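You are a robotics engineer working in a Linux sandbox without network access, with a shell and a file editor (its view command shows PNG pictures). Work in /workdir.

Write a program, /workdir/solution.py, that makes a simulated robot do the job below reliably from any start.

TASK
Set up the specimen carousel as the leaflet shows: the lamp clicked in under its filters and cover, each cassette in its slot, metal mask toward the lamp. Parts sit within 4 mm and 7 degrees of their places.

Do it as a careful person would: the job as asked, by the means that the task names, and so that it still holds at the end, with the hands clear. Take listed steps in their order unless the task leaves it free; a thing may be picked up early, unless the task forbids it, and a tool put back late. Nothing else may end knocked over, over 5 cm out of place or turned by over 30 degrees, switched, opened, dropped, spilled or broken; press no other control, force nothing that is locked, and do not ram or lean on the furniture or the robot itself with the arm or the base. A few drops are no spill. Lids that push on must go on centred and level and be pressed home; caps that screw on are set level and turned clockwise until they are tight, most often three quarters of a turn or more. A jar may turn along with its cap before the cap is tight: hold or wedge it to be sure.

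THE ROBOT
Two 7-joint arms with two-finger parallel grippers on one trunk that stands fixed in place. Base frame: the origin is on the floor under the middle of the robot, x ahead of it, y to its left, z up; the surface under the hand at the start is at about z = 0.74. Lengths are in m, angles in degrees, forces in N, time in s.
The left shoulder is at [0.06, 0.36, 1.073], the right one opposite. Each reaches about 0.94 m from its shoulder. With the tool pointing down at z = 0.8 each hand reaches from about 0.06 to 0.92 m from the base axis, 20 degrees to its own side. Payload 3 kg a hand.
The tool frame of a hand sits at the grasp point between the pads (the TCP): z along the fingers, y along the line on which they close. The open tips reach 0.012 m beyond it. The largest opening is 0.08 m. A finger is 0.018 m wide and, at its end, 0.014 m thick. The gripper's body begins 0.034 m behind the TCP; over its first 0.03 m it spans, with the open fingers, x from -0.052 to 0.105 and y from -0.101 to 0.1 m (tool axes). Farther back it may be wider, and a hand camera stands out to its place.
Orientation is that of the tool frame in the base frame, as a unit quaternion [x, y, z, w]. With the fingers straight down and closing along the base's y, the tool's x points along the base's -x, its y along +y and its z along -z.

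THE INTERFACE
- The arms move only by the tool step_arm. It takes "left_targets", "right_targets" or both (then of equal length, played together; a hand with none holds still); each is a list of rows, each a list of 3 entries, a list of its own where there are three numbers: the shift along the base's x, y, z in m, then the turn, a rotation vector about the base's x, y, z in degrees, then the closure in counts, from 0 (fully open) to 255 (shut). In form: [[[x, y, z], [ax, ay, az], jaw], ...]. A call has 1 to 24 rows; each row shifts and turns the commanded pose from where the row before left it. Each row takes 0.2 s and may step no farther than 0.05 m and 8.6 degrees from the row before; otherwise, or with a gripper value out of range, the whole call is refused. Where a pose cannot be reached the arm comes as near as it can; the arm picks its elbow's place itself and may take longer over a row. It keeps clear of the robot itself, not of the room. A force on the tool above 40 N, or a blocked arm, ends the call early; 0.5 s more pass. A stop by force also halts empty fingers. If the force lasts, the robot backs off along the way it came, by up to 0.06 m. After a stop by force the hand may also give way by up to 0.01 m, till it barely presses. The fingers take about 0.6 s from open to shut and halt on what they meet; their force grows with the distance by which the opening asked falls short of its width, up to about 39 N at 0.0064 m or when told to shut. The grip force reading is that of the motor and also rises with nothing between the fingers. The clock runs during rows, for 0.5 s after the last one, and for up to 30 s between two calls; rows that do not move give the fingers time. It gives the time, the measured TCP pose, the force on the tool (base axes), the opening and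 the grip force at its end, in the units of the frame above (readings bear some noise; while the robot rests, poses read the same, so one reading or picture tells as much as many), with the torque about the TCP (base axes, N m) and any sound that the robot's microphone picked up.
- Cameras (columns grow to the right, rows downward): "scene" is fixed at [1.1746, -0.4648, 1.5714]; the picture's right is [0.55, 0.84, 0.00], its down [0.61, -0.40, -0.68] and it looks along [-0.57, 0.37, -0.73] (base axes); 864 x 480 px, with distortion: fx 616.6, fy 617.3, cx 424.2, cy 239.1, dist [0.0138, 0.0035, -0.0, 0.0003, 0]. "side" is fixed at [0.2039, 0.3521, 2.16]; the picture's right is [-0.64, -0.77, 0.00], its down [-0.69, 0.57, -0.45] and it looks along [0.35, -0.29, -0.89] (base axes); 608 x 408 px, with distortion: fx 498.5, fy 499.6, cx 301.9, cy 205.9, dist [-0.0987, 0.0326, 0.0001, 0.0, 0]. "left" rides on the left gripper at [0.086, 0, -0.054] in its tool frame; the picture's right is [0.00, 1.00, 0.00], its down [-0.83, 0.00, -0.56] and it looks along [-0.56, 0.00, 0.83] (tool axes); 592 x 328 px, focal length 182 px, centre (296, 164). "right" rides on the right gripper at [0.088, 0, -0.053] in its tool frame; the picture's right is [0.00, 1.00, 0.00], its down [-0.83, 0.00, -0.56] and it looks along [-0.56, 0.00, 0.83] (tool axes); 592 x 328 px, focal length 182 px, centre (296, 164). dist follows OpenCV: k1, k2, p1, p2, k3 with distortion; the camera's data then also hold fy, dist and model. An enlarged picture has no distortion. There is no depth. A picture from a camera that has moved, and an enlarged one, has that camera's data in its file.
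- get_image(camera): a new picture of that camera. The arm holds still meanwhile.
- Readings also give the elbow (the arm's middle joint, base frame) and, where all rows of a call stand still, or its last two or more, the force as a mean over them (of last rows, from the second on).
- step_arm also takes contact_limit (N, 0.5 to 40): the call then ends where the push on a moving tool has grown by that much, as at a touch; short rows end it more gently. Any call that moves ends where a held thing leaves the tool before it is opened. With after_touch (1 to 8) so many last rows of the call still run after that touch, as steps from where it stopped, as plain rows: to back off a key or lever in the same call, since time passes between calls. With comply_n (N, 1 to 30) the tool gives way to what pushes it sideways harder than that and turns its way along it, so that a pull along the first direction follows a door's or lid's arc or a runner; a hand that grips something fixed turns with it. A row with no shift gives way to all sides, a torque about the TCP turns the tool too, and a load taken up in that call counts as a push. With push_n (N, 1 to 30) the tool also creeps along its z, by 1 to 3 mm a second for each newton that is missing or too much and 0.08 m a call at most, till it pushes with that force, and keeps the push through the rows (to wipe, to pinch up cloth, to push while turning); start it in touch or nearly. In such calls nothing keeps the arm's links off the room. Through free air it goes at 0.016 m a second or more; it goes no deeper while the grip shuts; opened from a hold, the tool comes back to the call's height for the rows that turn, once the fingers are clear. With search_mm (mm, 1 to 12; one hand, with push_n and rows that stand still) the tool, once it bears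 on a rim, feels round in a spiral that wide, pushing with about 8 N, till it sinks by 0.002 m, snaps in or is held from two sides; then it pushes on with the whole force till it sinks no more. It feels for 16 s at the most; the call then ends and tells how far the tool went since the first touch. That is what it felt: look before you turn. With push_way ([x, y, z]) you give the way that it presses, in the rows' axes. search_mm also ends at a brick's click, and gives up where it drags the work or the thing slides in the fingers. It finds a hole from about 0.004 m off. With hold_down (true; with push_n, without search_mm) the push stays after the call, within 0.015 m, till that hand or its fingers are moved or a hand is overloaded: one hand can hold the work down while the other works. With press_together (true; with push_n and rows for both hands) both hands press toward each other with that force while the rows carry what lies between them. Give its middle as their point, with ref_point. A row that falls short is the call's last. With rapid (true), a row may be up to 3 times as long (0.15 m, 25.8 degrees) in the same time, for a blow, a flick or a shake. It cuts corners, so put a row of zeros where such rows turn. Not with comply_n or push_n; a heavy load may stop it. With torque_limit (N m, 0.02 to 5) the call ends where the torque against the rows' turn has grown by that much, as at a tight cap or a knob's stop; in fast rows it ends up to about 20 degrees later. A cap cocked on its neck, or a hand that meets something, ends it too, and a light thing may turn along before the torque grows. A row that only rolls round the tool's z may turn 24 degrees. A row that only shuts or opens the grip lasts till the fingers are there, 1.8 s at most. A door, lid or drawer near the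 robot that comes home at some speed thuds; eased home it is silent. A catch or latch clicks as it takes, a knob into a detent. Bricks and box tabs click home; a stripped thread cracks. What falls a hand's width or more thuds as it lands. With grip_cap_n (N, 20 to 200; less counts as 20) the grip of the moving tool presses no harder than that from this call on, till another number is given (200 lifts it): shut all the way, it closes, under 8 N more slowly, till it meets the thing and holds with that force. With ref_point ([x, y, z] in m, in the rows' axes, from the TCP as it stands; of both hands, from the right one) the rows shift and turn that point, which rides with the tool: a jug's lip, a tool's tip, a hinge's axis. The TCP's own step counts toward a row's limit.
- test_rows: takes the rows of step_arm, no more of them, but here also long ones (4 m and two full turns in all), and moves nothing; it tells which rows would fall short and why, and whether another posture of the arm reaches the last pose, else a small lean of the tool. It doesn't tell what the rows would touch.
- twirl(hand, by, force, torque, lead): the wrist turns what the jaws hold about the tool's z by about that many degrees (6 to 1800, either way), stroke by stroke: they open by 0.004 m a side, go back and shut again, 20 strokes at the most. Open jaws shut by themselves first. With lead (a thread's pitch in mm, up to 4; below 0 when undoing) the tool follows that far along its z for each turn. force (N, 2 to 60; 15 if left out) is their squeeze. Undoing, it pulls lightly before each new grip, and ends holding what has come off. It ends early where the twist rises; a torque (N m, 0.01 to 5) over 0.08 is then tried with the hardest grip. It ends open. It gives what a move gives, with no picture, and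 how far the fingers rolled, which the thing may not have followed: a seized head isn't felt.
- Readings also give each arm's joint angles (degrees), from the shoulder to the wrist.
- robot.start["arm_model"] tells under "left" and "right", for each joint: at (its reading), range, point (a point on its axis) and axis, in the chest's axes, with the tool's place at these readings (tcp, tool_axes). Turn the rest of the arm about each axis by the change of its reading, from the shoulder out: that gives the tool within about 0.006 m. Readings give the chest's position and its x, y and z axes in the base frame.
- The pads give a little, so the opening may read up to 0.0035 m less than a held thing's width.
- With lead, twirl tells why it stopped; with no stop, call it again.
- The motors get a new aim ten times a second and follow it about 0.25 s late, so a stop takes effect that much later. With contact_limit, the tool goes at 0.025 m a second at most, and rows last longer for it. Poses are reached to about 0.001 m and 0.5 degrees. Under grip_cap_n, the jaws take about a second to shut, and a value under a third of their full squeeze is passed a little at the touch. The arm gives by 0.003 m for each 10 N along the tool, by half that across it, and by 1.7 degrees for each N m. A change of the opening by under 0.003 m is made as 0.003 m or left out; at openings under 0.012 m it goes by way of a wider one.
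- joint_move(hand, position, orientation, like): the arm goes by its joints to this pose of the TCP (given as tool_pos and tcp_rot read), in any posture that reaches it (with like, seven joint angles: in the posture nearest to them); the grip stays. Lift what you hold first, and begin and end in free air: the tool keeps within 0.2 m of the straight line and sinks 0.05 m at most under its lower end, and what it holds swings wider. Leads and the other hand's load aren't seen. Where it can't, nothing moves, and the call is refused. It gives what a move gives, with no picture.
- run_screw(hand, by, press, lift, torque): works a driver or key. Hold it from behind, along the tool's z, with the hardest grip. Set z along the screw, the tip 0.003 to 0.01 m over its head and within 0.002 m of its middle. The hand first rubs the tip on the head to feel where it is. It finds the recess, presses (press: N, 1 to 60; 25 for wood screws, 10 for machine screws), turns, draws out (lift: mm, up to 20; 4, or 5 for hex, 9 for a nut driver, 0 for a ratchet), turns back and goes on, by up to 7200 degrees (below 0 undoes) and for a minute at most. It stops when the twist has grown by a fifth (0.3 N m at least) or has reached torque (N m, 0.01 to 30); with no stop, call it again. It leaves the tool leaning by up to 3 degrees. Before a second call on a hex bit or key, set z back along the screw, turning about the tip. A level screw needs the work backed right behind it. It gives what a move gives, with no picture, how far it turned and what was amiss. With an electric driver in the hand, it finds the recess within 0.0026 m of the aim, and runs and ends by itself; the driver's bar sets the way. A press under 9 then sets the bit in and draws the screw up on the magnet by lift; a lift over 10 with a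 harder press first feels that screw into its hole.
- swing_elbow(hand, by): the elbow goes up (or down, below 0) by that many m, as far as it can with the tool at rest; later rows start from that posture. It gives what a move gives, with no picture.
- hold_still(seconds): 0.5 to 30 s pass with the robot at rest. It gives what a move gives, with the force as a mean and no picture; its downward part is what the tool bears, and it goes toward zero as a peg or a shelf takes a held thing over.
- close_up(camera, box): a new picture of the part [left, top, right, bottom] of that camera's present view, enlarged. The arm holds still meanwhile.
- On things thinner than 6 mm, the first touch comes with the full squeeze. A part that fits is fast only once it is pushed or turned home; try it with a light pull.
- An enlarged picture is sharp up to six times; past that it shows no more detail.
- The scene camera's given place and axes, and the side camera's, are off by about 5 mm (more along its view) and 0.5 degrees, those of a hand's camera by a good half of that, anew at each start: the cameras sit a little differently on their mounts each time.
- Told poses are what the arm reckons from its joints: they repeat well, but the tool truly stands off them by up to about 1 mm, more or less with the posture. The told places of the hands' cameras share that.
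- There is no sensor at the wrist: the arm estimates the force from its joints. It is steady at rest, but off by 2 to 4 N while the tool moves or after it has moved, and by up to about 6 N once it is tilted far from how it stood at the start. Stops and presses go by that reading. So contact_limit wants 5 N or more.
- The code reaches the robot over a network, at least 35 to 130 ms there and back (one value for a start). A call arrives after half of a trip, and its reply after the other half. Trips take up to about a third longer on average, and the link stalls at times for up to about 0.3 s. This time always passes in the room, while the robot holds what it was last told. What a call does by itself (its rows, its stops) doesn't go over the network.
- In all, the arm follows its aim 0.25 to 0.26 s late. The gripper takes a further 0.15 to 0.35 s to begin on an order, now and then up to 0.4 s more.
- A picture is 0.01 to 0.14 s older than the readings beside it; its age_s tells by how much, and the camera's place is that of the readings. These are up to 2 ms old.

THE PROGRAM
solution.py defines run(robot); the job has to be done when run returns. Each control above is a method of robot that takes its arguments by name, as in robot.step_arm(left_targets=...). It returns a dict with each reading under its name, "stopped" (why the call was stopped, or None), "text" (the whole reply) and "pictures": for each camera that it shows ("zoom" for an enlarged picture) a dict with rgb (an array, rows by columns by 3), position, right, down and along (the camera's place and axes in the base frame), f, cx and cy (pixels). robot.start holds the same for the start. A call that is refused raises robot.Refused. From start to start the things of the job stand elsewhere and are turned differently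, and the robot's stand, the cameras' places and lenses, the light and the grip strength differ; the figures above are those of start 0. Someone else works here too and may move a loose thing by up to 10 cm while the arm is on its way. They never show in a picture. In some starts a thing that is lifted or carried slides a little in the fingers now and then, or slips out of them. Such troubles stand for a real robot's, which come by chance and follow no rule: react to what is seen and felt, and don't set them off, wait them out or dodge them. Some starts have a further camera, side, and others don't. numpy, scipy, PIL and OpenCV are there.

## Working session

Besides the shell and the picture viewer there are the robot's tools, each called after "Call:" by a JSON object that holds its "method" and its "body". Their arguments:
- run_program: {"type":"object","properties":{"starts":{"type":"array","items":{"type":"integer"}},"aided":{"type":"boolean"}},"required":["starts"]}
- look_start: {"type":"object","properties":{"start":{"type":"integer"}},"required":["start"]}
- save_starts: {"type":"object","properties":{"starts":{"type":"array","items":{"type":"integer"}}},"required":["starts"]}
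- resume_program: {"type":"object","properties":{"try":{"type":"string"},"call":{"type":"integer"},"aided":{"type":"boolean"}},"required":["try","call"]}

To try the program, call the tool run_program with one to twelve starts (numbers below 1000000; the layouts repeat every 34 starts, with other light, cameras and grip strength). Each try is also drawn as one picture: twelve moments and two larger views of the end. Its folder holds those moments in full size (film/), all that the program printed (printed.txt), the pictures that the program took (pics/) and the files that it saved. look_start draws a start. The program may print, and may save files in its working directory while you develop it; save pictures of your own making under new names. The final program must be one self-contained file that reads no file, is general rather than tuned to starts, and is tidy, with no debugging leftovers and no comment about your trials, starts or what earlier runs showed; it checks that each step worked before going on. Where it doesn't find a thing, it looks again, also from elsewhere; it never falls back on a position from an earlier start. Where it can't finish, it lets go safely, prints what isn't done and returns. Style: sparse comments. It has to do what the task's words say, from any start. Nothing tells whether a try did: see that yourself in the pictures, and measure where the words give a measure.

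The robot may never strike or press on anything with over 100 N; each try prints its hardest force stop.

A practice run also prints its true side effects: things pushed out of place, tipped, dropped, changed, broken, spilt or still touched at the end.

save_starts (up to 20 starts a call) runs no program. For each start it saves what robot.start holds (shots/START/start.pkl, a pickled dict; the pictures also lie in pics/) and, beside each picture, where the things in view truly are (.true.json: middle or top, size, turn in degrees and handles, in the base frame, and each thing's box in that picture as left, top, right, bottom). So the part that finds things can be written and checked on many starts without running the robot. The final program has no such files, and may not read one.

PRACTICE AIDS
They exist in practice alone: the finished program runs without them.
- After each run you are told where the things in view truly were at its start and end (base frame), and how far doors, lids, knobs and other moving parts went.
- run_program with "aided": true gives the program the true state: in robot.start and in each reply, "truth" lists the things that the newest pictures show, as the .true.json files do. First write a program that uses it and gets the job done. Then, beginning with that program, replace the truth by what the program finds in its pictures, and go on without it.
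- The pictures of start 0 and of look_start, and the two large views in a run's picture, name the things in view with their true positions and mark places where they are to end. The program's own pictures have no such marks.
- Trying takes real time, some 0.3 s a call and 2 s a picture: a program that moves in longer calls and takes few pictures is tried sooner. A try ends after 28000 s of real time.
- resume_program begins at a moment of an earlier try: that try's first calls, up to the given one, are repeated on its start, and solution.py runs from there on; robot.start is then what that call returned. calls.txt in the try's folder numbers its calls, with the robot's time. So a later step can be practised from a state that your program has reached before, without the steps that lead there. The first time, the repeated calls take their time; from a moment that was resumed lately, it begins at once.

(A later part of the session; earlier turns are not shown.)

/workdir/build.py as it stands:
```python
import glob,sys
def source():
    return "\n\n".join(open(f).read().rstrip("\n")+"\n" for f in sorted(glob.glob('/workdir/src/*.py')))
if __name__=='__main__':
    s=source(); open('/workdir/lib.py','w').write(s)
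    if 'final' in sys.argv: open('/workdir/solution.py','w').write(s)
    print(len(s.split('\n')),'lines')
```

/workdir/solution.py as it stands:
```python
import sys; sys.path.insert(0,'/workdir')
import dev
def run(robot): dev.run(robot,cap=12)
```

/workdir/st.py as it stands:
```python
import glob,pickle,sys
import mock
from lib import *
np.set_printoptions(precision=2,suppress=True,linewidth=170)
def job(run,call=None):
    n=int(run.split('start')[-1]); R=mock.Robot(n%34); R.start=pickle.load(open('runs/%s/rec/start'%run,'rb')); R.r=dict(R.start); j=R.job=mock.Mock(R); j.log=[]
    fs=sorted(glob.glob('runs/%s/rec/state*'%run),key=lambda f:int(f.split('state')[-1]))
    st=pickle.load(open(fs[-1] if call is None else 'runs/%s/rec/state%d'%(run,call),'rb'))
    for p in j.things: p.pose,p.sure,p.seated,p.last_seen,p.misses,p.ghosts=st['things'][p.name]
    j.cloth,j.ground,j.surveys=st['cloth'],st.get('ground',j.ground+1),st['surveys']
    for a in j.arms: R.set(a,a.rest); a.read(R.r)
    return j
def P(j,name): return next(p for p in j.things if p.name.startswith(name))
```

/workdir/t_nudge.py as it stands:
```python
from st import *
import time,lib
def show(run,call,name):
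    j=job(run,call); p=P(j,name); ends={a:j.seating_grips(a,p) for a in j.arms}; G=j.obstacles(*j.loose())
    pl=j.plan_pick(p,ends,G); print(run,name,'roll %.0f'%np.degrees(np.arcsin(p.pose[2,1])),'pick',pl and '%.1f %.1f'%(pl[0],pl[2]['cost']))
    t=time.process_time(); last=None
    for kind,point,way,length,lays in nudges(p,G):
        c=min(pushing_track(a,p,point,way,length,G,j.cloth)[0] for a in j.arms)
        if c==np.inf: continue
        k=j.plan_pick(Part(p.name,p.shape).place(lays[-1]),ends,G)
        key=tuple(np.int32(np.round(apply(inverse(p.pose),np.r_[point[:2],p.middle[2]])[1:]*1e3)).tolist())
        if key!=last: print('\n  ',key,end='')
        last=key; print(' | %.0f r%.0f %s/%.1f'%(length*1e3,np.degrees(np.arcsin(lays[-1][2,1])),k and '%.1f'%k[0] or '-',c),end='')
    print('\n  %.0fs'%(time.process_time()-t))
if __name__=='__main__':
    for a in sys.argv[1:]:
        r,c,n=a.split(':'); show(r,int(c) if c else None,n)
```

```bash
cd /workdir && wc -l src/*.py && cat dev.py | head -150
```

```text
   151 src/a_geometry.py
   263 src/b_arm.py
   342 src/c_shapes.py
   125 src/d_camera.py
   290 src/e_vision.py
   240 src/f_plan.py
   736 src/g_job.py
  2147 total
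# dev wrapper: logs and saves views; the program itself never sees the truth
import sys,os,time,pickle,functools,traceback
os.environ.setdefault('OMP_NUM_THREADS','1'); os.environ.setdefault('OPENBLAS_NUM_THREADS','1')
sys.path.insert(0,'/workdir')
import lib
from lib import *
np.set_printoptions(precision=1,suppress=True,linewidth=200)
class S: t=0; truth=[]; job=None; n=0; fit=None; depth=0; f=None
def log(*a): print('%6.1f'%S.t,*a,file=S.f,flush=True)
class Spy:
    def __init__(s,r): s.r=r; s.start=r.start; s.Refused=r.Refused; s.calls=0
    def __getattr__(s,k):
        def f(**a):
            try: r=getattr(s.r,k)(**a)
            except s.Refused as e:
                log('   REFUSED',k,str(e)[:50],a.get('hand'),np.array(a.get('position',0))*100,np.array(a.get('like',0)),'from',[np.degrees(x.q) for x in S.job.arms]); raise
            s.calls+=1; S.t=r.get('time',S.t); S.calls=s.calls
            if r.get('truth'): S.truth=r['truth']
            heard=[l for l in r['text'].split('\n') if 'heard' in l or 'search' in l]
            if r['stopped'] or heard: log('   #%d'%s.calls,k,(r['stopped'] or '')[:90],heard,[np.array(r.get(n+'_ft_force',0)) for n in('left','right') if n+'_targets' in a])
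            return r
        return f
def err(part,P):
    key={'lamp':'xenon','cover':'cover','narrow filter':'narrow','wide filter':'wide'}.get(part.name,part.name.split()[-1])
    m=apply(P,part.shape.middle); c=[t for t in S.truth if key in t['name']]
    if not c: return ''
    t=min(c,key=lambda t:size(m-t['centre'])); s='err %s tilt %.1f/%d'%((m-t['centre'])*1e3,angle(P[:3,2],Z),t['tilt'])
    if key=='cassette': s+=' yaw %.1f'%((azimuth(P[:3,1])-t['yaw']+90)%180-90)
    return s
def save(tag,part,views,known,start):
    S.n+=1
    pickle.dump(dict(tag=tag,name=part.name,pose=part.pose,start=start,known=[(k.name,k.pose) for k in known],truth=S.truth,tools={a.name:a.tool for a in S.job.arms},
      views=[dict(png=cv2.imencode('.png',v.rgb)[1],told=v.told,f=v.f,centre=v.centre,cam=v.camera.name,offset=v.camera.offset,gain=v.camera.gain,blockers=v.blockers,shrink=v.shrink) for v in views]),open('rec/%03d_%s_%s.pkl'%(S.n,tag,part.name.split()[0]),'wb'))
    return S.n
b0=Finder.best
def best(s,*a,**k):
    r=b0(s,*a,**k); S.fit=r; S.views=s.views; return r
Finder.best=best
def fq(): return 's%.2f q%.2f/%.2f n%d'%(S.fit.score,S.fit.quality,S.fit.latest,S.fit.count) if S.fit else 'none'
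def wrap(name,after):
    f0=getattr(Job,name)
    def f(j,*a,**k):
        part=next((x for x in a if isinstance(x,Part)),None) or next((x.held for x in a if isinstance(x,Arm)),None); start=part.pose if part else None; r=None
        try: r=f0(j,*a,**k); return r
        finally:
            try: after(j,part,start,a,r)
            except Exception: log(traceback.format_exc(limit=-1))
    setattr(Job,name,f)
def seen(tag):
    def after(j,part,start,a,r):
        if part.pose is None: return
        d=apart(start,part.pose,part.shape.middle)
        if tag=='recheck' and d[0]<0.003 and part.sure: return
        n=save(tag,part,S.views,j.known(part),start)
        log(' ',n,tag,part.name.split()[0],fq(),'moved %.1f %.1f'%(d[0]*1e3,d[1]),err(part,part.pose),'' if part.sure else 'UNSURE')
    return after
for n in('sight','sight_load','inspect','recheck'): wrap(n,seen(n))
def stock(j,*a):
    log('stock',' | '.join('%s %s'%(p.name.split()[0],'?' if not p.sure else '') for p in j.parts+[j.rack,j.leaflet,j.carousel] if not p.sure),'cloth',len(j.cloth))
    if j.surveys==1:
        s=int(os.getcwd().split('start')[-1]); pickle.dump(({p.name:p.pose for p in j.parts+[j.rack,j.leaflet,j.carousel]},j.cloth,j.ground),open('/workdir/data/%d.world'%(s%34),'wb'))
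        log('cams',[(untwist(x.camera.offset)*([1e3]*3+[57]*3),x.camera.gain*100) for x in j.arms])
    save('stock',j.carousel,a[2][0],j.known(),None)
wrap('take_stock',stock)
def lined(j,part,start,a,r):
    if r is not None: log('    line_up',(r-a[0].tool)[:3,3]*1e3,'%.1f deg'%apart(r,a[0].tool)[1],'carousel',fq(),(S.fit.pose[2,3]-TABLE).round(4))
wrap('line_up',lined)
wrap('press_home',lambda j,p,s,a,r:log('    pressed, to go',(a[0].tool-a[1])[:3,3]*1e3))
wrap('hand_over',lambda j,p,s,a,r:log('  hand_over',r))
wrap('put_down',lambda j,p,s,a,r:log('  put_down',r))
def trail(j,p,s,a,r):
    log('    trails_cloth',r)
    if S.view is not None: cv2.imwrite('rec/trail%d_%s.png'%(S.calls,r),S.view.rgb[...,::-1])
wrap('trails_cloth',trail)
l0=Job.look
def look(j,*a): S.view=l0(j,*a); return S.view
Job.look=look
p0=Job.push
def push(j,arm,tools):
    p=min(j.loose(),key=lambda p:size(p.middle-tools[0][:3,3])); log('  PUSH #%d'%S.calls,arm.name,p.name,'roll %.0f'%np.degrees(np.arcsin(p.pose[2,1])),apply(inverse(p.pose),apply(tools[0],TIP*Z))*1e3,p.pose[:3,:3].T@(tools[-1]-tools[0])[:3,3]*1e3,'lean %.0f'%angle(tools[0][:3,2],-Z),'rack',j.rack.middle*1e3); return p0(j,arm,tools)
Job.push=push
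lf0=Job.look_for
def look_for(j,p):
    b=p.pose; lf0(j,p)
    if b is not None: log('    look_for',p.name,'off %.0f mm %.0f deg'%tuple(np.array(apart(b,p.pose,p.shape.middle))*(1e3,1)),'roll %.0f'%np.degrees(np.arcsin(p.pose[2,1])),err(p,p.pose),'rack',j.rack.middle*1e3)
Job.look_for=look_for
c0=Job.close_on
def close_on(j,arm,part,grip,views):
    G=grip['tool']; log('  close_on #%d'%S.calls,arm.name,part.name,'cost %.1f w %.0f open %.0f'%(grip['cost'],grip['width']*1e3,arm.opening*1e3),'tip',apply(G,TIP*Z)*1e3,'z',G[:3,2]*10); return c0(j,arm,part,grip,views)
Job.close_on=close_on
m0=Job.move
def move(j,part,waiting=()):
    log('MOVE #%d'%S.calls,part.name,[w.name for w in waiting]); keep(j)
    return m0(j,part,waiting)
def keep(j):
    st=dict(things={p.name:(p.pose,p.sure,p.seated,p.last_seen,p.misses,p.ghosts) for p in j.things},cloth=j.cloth,ground=j.ground,surveys=j.surveys,
        arms=[(a.jaw,a.shut,a.held and a.held.name,a.grip,a.width,a.camera.offset,a.camera.gain) for a in j.arms])
    if not os.path.exists('rec/state%d'%S.calls): pickle.dump(st,open('rec/state%d'%S.calls,'wb'))
Job.move=move
def restore(j,st):
    for p in j.things: p.pose,p.sure,p.seated,p.last_seen,p.misses,p.ghosts=st['things'][p.name]
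    j.cloth,j.ground,j.surveys=st['cloth'],st.get('ground',j.ground),st['surveys']
    for a,x in zip(j.arms,st['arms']):
        a.jaw,a.shut,h,a.grip,a.width,a.camera.offset,a.camera.gain=x; a.taken=a.grip; a.held=next((p for p in j.parts if p.name==h),None)
g0=Arm.grasp
def grasp(a,w): r=g0(a,w); log('    grasp',a.name,'%.1f/%.1f'%(a.opening*1e3,w*1e3),r); return r
Arm.grasp=grasp
w0=lib.way_out
def way_out(a,f):
    r=w0(a,f)
    if r[1].any(): log('    way_out',r[0]*1e3,r[1]*1e3)
    return r
lib.way_out=way_out
class Enough(Exception): pass
def say(*a):
    log('!!',*a); S.troubles.append('%.0f %s'%(S.t,str(a[0])[4:52]))
    if S.cap and (len(S.troubles)>=S.cap or S.t>S.t0+1500): S.cap=0; raise Enough
lib.print=say
def verdict(robot):
    T={}
    for c in('scene','side'):
        try: robot.get_image(camera=c)
        except robot.Refused: continue
        if len(S.truth)>len(T): T=S.truth
    if not T: return ''
    c=[t for t in T if 'carousel' in t['name']][0]; C=np.array(c['centre']); cas=[t for t in T if 'cassette' in t['name']]; o=[]; worst=[0,0]
    rows=[(col,C+SLOT_RADIUS*MM*heading(c['yaw']-70+40*k)-1.5*MM*heading(c['yaw']-90)+61*MM*Z,c['yaw']-160+40*k,cas[k:k+1] if len(cas)==9 else cas) for k,col in enumerate(RING)]
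    rows+=[(n,C-1.5*MM*heading(c['yaw']-90)+z*MM*Z,None,[t for t in T if n in t['name']]) for n,z in(('xenon',61),('narrow',60.5),('wide',61.5),('cover',124))]
    for n,p,yaw,cand in rows:
        if not cand: o.append(n+' unseen'); continue
        t=min(cand,key=lambda t:size(p-t['centre'])); e=size(p-t['centre'])*1e3; a=max(t.get('tilt',0),0 if yaw is None else abs((t['yaw']-yaw+180)%360-180))
        if e>3 or a>4.5: o.append('%s %.1fmm %ddeg'%(n,e,a))
    return 'OFF: '+', '.join(o) if o else 'ALL IN PLACE'
def run(robot,upto=None,state=None,cap=9,job=None):
    os.makedirs('rec',exist_ok=True); S.f=open('log.txt','w'); S.calls=0; t0=time.time(); robot=Spy(robot); S.troubles=[]; S.cap=cap; S.t0=S.t=robot.start.get('time',0)
    if state:
        import re; first=pickle.load(open('/workdir/runs/%s/rec/start'%state[0],'rb')); robot.start={**first,**{k:v for k,v in robot.start.items() if k not in('pictures','arm_model')}}
    pickle.dump({k:v for k,v in robot.start.items()},open('rec/start','wb'))
    j=S.job=Job(robot)
    if state: restore(j,pickle.load(open('/workdir/runs/%s/rec/state%d'%state,'rb'))); j.begin=lambda:None
    if upto:
        i0=Job.install
        Job.install=lambda j,p:i0(j,p) if j.parts.index(p) in upto else None
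    try: job(j,robot) if job else j.work()
    except (Trouble,Enough) as t: log('STOP',repr(t))
    except Exception: log(traceback.format_exc()); print('CRASH',traceback.format_exc(limit=-1)[-200:])
    if job: return
    S.cap=0; j.finish(); v=verdict(robot); log(v)
    print('sim %.0f real %.0f cpu %.0f troubles %d'%(S.t,time.time()-t0,time.process_time(),len(S.troubles)-1),v[:150])
```

```bash
cd /workdir && python3 build.py && time python3 t_nudge.py 020_start13:272:green 020_start17:309:black 015_start3::purple 015_start10::blue 022_start14:308:black 022_start14::orange 2>&1 | tail -60
```

```text
2160 lines
020_start13 green roll -36 pick 13.4 10.2

   (-8, 4) | 15 r-18 10.7/1.9 | 30 r-18 9.8/2.0
   (-11, 86) | 15 r-12 5.1/2.2 | 30 r-6 4.6/3.6 | 45 r-6 4.1/3.6 | 60 r-6 3.9/3.6 | 75 r-6 3.9/3.6
   (-7, 111) | 45 r-6 4.1/3.1 | 60 r-6 3.9/3.1
   (13, 86) | 15 r0 4.8/6.4
   (10, 111) | 15 r-24 9.8/5.2
   (2, 1) | 15 r-24 9.9/2.3 | 30 r-18 9.4/2.4 | 45 r-18 10.3/2.4 | 60 r-18 10.8/2.6 | 75 r-18 10.7/3.0
   (2, 112) | 15 r-18 5.5/5.0 | 30 r-18 5.3/5.1
  15s
020_start17 black roll -25 pick 8.8 6.6

   (1, 0) | 15 r18 5.3/2.1
  1s
015_start3 purple roll 21 pick None

   (-14, 4) | 15 r12 -/3.3
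   (-17, 30) | 15 r18 -/3.6
   (-17, 58) | 15 r0 -/4.2
   (13, 4) | 15 r18 -/1.9 | 30 r18 -/2.4
   (0, 0) | 15 r18 -/1.8 | 30 r18 -/1.8 | 45 r18 -/1.8 | 60 r6 -/1.8 | 75 r6 -/2.1
  18s
015_start10 blue roll 16 pick None

   (-16, 4) | 15 r6 5.7/1.5 | 30 r6 5.2/2.2
   (-19, 30) | 15 r6 4.9/1.8
   (-18, 58) | 15 r0 4.8/2.5
   (-18, 86) | 15 r18 -/3.2
   (-12, 111) | 15 r12 -/3.7 | 30 r24 -/3.7
   (13, 5) | 15 r18 -/2.0
   (16, 31) | 15 r6 -/1.9
   (17, 59) | 15 r18 19.0/2.6
   (17, 86) | 15 r12 7.2/3.0
   (11, 111) | 15 r6 5.3/1.9 | 30 r6 4.5/2.7 | 45 r6 3.6/3.0
   (-2, 1) | 15 r12 -/5.4 | 30 r6 7.2/5.9 | 45 r6 9.5/6.4
   (0, 112) | 15 r12 5.5/2.8 | 30 r18 8.7/2.8 | 45 r12 6.2/2.8 | 60 r0 3.5/2.8 | 75 r6 5.8/2.8
  22s
022_start14 black roll -27 pick 8.1 3.6

   (12, 5) | 15 r-36 9.6/2.0
   (17, 86) | 15 r-36 9.6/2.7
   (14, 111) | 15 r-30 8.5/1.3 | 30 r-36 11.3/1.3 | 45 r-36 8.5/1.7
   (-1, 1) | 15 r-30 9.7/0.9
   (4, 111) | 15 r-30 9.1/2.3
  5s
022_start14 orange roll 0 pick None

   (-16, 4) | 15 r0 -/3.3
   (-19, 30) | 15 r0 -/4.2 | 30 r0 -/5.2
   (0, 0) | 15 r0 -/4.4 | 30 r0 -/3.6 | 45 r0 -/4.9
  21s
real	1m56.968s
user	1m49.867s
sys	0m3.023s
```

```bash
cd /workdir && cat src/f_plan.py
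```

```text
# ---------------------------------------------------------------- planning

BACK = 0.08
ROOMS = {6 * MM: 0, 3.5 * MM: 0.6, 1.8 * MM: 1.8}
HANDOVER, NUDGE, AWKWARD, DETOUR = 1.5, 1, 4, 7
GRID = np.stack(np.meshgrid(np.arange(0.25, 1, 0.01), np.arange(-0.65, 0.655, 0.01), TABLE, indexing="ij"), -1)[:, :, 0]


def backed(tools, distance=BACK):
    return tools @ pose(-distance * Z)


def raised(poses, height):
    return pose(height * Z) @ poses


def follow(arm, stages, rigid, fixed, needed):
    """The postures through stages of tool poses, and each track's cost: infinite if out of reach or blocked."""
    postures, cost = [None], np.zeros(len(stages[0]))
    for tools in stages:
        q, reached = arm.chain.solve(tools, postures[-1])
        free = clearance(arm.boxes(q, rigid), fixed) > needed
        cost = np.maximum(cost, np.where(reached & free, arm.chain.strain(q), np.inf))
        postures.append(q)
    return np.stack(postures[1:], 1), cost


def travel(arm, q):
    return 0.25 * np.abs(q - arm.q).max(-1)


def crowding(tools, others, width):
    """The cost of two hands on one part, for each pair of a tool pose and one of the others."""
    hand = hand_boxes(width + 12 * MM)
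    room = np.array([np.minimum(clearance(tools[:, None] @ hand, other @ PALM),
                                3 * clearance(tools[:, None] @ hand, other @ fingers(width)))
                     for other in others]).reshape(len(others), len(tools)).T
    return np.where(room > 12 * MM, 2 * (1 - room / 0.03), np.inf)


def approachable(part, fixed, cloth):
    """The grips by which a hand gets at a part where it lies, with their costs and the room beside each finger."""
    found = part.shape.grips
    tilt = angle((part.pose @ found["tool"])[:, :3, 2], -Z)
    found, tilt = found[tilt < 48], tilt[tilt < 48]
    tools = part.pose @ found["tool"]

    def room_for(poses, boxes):
        return clearance(poses[:, None] @ boxes, fixed, 5 * MM) / MM

    hand = hand_boxes(found["width"].max(initial=0) + 8 * MM)
    way = np.minimum.reduce([room_for(tools, PALM)] + [room_for(poses, hand) for poses in (
        backed(tools, 0.03), backed(tools), raised(tools, 0.03), raised(tools, 0.07))])
    costs = np.full((len(ROOMS), len(found)), np.inf)
    for width, (k, (room, cost)) in itertools.product(np.unique(found["width"]), enumerate(ROOMS.items())):
        some = (found["width"] == width) & (way > 0) & (costs.min(0) > cost + 0.3)
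        swept = fingers(width + 2 * room, room)
        tight = room_for(tools[some], swept)
        loose = np.minimum(way[some], room_for(backed(tools[some], 3 * MM), swept))
        costs[k, some] = np.where((tight > -2.5) & (loose > -1.5),
                                  cost + np.maximum(0, 0.5 - tight) + 3 * (1 - loose / 5) ** 2, np.inf)
    found["cost"] += costs.min(0) + (tilt / 40) ** 2
    for missed in part.misses:
        found["cost"] += 3 * np.exp(-size((tools - missed)[:, :3, 3] / 0.012) ** 2)
    found["cost"] += (5 - clearance(tools[:, None] @ hand, cloth, 5 * MM) / MM) / 4
    free = np.isfinite(found["cost"])
    return found[free], np.array(list(ROOMS))[costs.argmin(0)][free]


def way_out(arm, fixed):
    """The shift that brings a part that was just taken hold of out from under things, so that it can be lifted."""
    part = arm.held
    ways = heading(azimuth(part.pose[:3, 2]) + np.arange(0, 360, 45))
    slides = np.concatenate([0 * ways[:1]] + [ways * d * MM for d in (12, 24, 36, 50)])
    rises, slides = np.repeat([3, 8, 14, 20], len(slides))[:, None] * MM * Z, np.tile(slides, (4, 1))
    path = np.stack([rises + share * slides for share in (0, 0.33, 0.67, 1)]
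                    + [rises + slides + up * MM * Z for up in (4, 9, 15, 22, 30, 40)], 1)
    load = join(part.boxes, arm.tool @ hand_boxes(arm.opening))
    room = clearance(pose(path.reshape(-1, 1, 3)) @ load, fixed, MM).reshape(len(path), -1) / MM
    best = (np.maximum(0, 0.5 - room).sum(1) + 60 * size(slides) + 100 * size(rises)).argmin()
    return rises[best], slides[best]


def relief(boxes, origin):
    """The heights of the things that stand on the table, on a millimetre grid."""
    heights = np.full((400, 400), TABLE, np.float32)
    for corners in sorted(apply(boxes, CUBE), key=lambda corners: corners[:, 2].max()):
        if corners[:, 2].min() < TABLE + 0.022:
            outline_ = cv2.convexHull(np.int32((corners[:, :2] - origin) / MM + 0.5))
            cv2.fillConvexPoly(heights, outline_, corners[:, 2].max())
    return heights.T


def nudges(part, fixed):
    """Pushes on a lying cassette: the kind, the point, the way, the length, and the poses that it should go through."""
    up, centred, origin = np.sign(part.pose[2, 0]), pose(-part.shape.middle), part.middle[:2] - 0.2
    heights, step, gyration = relief(fixed, origin), 3 * MM, 0.036 ** 2
    underside = np.array([(-3.5 * up, y, z) for z in range(1, 112, 2) for y in np.linspace(-18, 18, 15)
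                          if abs(y) < (15.5 if z < 19 else 13 if z > 98 else 19)]) * MM
    slopes = join(turn(Y, np.arange(-12, 13, 4))[:, None] @ turn(X, np.arange(-36, 37, 6))
                  @ pose(axes=aligned(X, up * Z)) @ centred)

    def sunk(poses):
        points = apply(poses, underside)
        u, v = np.moveaxis(np.int32((points[..., :2] - origin) / MM + 0.5), -1, 0)
        return heights[u, v] - points[..., 2]

    def at_rest(at):
        trials = pose(apply(at, part.shape.middle)) @ turn(Z, azimuth(at[:3, 2])) @ slopes
        depths = sunk(trials).max(1)
        return raised(trials[depths.argmin()], depths.min())

    def jam(at):
        return np.clip(sunk(at) - MM, 0, 4 * MM).sum()

    for k, (point, way) in enumerate(part.shape.push_points):
        point, way = np.multiply(point, (up, 1, 1)) * MM, heading(azimuth(part.pose[:3, :3] @ way))
        lays, level = [at_rest(part.pose)], part.pose
        while len(lays) <= 25:
            middle = apply(level, part.shape.middle)
            lever = (apply(level, point) - middle) * (1, 1, 0)
            shift = step * (gyration * way + lever * (lever @ way)) / (gyration + lever @ lever)
            move = pose(middle + shift, spin(np.cross(lever, shift) / gyration)) @ pose(-middle)
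            level = move @ level
            if jam(level) > 1.2 * jam(part.pose) + 0.04 or sunk(move @ lays[-1]).max() > 3 * MM:
                break  # climbing over the rack would drag it along
            lays.append(at_rest(level))
            if len(lays) % 5 == 1:
                touched = np.r_[apply(part.pose, point)[:2], apply(join(*lays), point[None])[..., 2].min()]
                yield k, touched, way, (len(lays) - 1) * step, join(*lays)


def pushing_track(arm, part, point, way, length, fixed, cloth):
    """How shut fingers best make a push: the cost, the tool's poses at its start and end, and the posture above."""
    leans = join(pose(), turn(heading(np.arange(0, 360, 45)).repeat(3, 0), np.tile([10, 20, 30], 8)))
    axes = join(leans[:, None] @ turn(Z, azimuth(way) + np.arange(0, 360, 90)) @ FROM_ABOVE)
    overlaps, axes = np.repeat([10, 7, 4.5, 2.5], len(axes))[:, None], np.tile(axes, (4, 1, 1))
    skin = apply(axes, np.array(list(itertools.product(np.linspace(-9, 9, 7), np.linspace(-14, 14, 9), (6, 12)))) * MM)
    lowest = skin[..., 2].min(1, keepdims=True)
    weights = (np.exp(skin @ way / MM) * (skin[..., 2] < lowest + (overlaps - 1) * MM))[..., None]
    nose = np.c_[((skin * weights).sum(1) / weights.sum(1))[:, :2], lowest + overlaps * MM]
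    starts = pose(point - 5 * MM * way - nose) @ axes
    stroke = (length + 5 * MM) * way
    room = clearance(starts[:, None] @ hand_boxes(0), part.boxes, 3 * MM) + MM
    for share, up in itertools.product((0, 1, 0.5, 0.25, 0.75), (0, 0.04)):
        moved = (pose(share * stroke + up * Z) @ starts[room > 0])[:, None] @ hand_boxes(0)
        room[room > 0] = np.minimum(room[room > 0], clearance(moved, fixed, 3 * MM))
    cost = 6 / overlaps[:, 0] - room / (3 * MM) + (angle(starts[:, :3, 2], -Z) / 30) ** 2 + np.where(room > 0, 1, np.inf)
    cost += 4 * (clearance(starts[:, None] @ fingers(0), cloth) < 0)
    some = np.argsort(cost + 100 * arm.chain.beyond(starts))[:100]
    tools = pose(np.linspace(0, 1, 4)[:, None, None] * stroke) @ starts[some]
    postures, strain = follow(arm, [tools[-1], tools[0], raised(tools[0], 0.06)], join(), fixed, 5 * MM)
    cost = cost[some] + strain + travel(arm, postures[:, -1])
    return cost.min(), tools[:, cost.argmin()], postures[cost.argmin(), -1]


def covers(other, part):
    """Whether the other thing would be lifted along with the part."""
    lifted = raised(part.pose, np.array([[4], [8], [14], [22], [35], [50]]) * MM)[:, None] @ part.shape.boxes
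    return clearance(lifted, other.boxes).min() < -2.5 * MM and other.middle[2] > part.middle[2] - 8 * MM


def seat_tracks(arm, part, holds, place, fixed):
    """For each way to hold a part: how it is best turned at its place, the postures from there up, and the cost."""
    turns = part.shape.turns
    tools = join(place @ turns @ holds[:, None])
    heights = np.arange(0.045, 0.2, 0.005)
    clear = clearance(raised(place, heights[:, None])[:, None] @ part.shape.boxes, fixed) > 0.022
    width = part.shape.grips["width"][0]
    postures, cost = follow(arm, [tools, raised(tools, heights[clear.argmax()])], hand_boxes(width + 9 * MM), fixed, MM)
    if not part.shape.is_round:
        cost += 3 * (tools[:, :3, 0] @ place[:3, 0] > 0)
    cost = (cost + 0.3 * travel(arm, postures[:, -1])).reshape(len(holds), len(turns))
    best = cost.argmin(1)
    return turns[best], postures[np.arange(len(holds)) * len(turns) + best], cost.min(1)


def meeting(giver, takes, fixed):
    """Where the other hand can take a held part by one of these grips: the grip and both arms' postures; or None."""
    taker, held = giver.other, inverse(giver.grip)
    costs = takes["cost"] + crowding(held[None], takes["tool"], giver.width)[0]
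    x, y, z, swing, tilt = np.array(list(itertools.product(
        (0.36, 0.42, 0.48), (-0.12, 0, 0.12), (0.88, 0.93, 1, 1.07), range(-60, 61, 30), (-25, 0, 25)))).T
    odd = (np.abs(x - 0.42) + np.abs(y)) * 4 + (z - 0.88) * 8 + (swing / 60) ** 2 + (tilt / 35) ** 2
    spots = pose(np.c_[x, y, z]) @ turn(Z, swing - 90 * giver.side) @ turn(Y, tilt)
    load = join(hand_boxes(giver.width), giver.grip @ giver.held.shape.boxes)
    for k in [k for k in np.argsort(costs)[:6] if np.isfinite(costs[k])]:
        take = takes["tool"][k]
        up = 0.01 * held[:3, 0] - held[:3, 2] - take[:3, 2]
        between = pose((held + take)[:3, 3] / 2, aligned(up, held[:3, 2] - take[:3, 2]))
        for some in np.split(np.argsort(odd), [100]):
            at = spots[some] @ inverse(between)
            gives, cost = follow(giver, [at @ held, backed(at @ held)], load, fixed, 0.02)
            gets, more = follow(taker, [at @ take, backed(at @ take)], hand_boxes(FULL_OPENING), fixed, 0.02)
            cost += more + odd[some] + travel(giver, gives[:, 0]) + travel(taker, gets[:, 1])
            for n in np.argsort(cost)[:8]:
                limbs = [arm.chain.limbs(q[n, :1]) for arm, q in ((giver, gives), (taker, gets))]
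                if np.isfinite(cost[n]) and clearance(limbs[0], limbs[1][0])[0] > 0.01:
                    return takes[k], gives[n], gets[n]
    return None


def resting_track(arm, spots, fixed):
    """Where a held part can be put down: the tool's pose there and the postures from there up; or None."""
    shape = arm.held.shape
    tools = join(turn(Z, np.arange(0, 360, 30))[:, None] @ shape.laid @ inverse(arm.grip))
    tools = tools[angle(tools[:, :3, 2], -Z) < 50]
    hand = hand_boxes(arm.width + 9 * MM)
    for some in np.array_split(spots, len(spots) // 6 + 1):
        at = join(pose(some)[:, None] @ tools)
        if not len(at):
            break
        at = raised(at, np.maximum(0, TABLE - apply(at, apply(hand[:6], CUBE).reshape(-1, 3))[..., 2].min(1))[:, None])
        postures, cost = follow(arm, [raised(at, 4 * MM), raised(at, BACK)], hand, fixed, 3 * MM)
        cost += travel(arm, postures[:, -1])
        if np.isfinite(cost.min()):
            return at[cost.argmin()], postures[cost.argmin()]
    return None


def table_colours(views):
    """For each point of the grid: the shares of teal and of grey, or NaN where no view shows it."""
    points = GRID.reshape(-1, 3)
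    found, seen = np.zeros((2, len(points))), np.zeros(len(points))
    for view in views:
        pixels = view.project(points)
        shown = view.holds(pixels) & (angle(view.eye - points, Z) < 55)
        u, v = np.int32(pixels[shown] * view.shrink).T
        shown[shown] = ~view.cover(view.blockers)[v, u]
        found += MATCH[[[PAINT["teal"]], [PAINT["metal"]]], colour_codes(view.colours(pixels[None]))] * shown
        seen += shown
    return (found / np.where(seen, seen, np.nan)).reshape(2, *GRID.shape[:2])


def cloth_boxes(teal):
    strips = []
    for row, covered in zip(GRID / MM, cv2.morphologyEx(np.uint8(teal > 0.4), cv2.MORPH_OPEN, np.ones((5, 5)))):
        for first, after in np.flatnonzero(np.diff(np.r_[0, covered, 0])).reshape(-1, 2):
            strips.append(pose(row[0] * (MM, 0, MM)) @ box(5, (row[first, 1] - 5, row[after - 1, 1] + 5), (14, 40)))
    return join(*strips)
```

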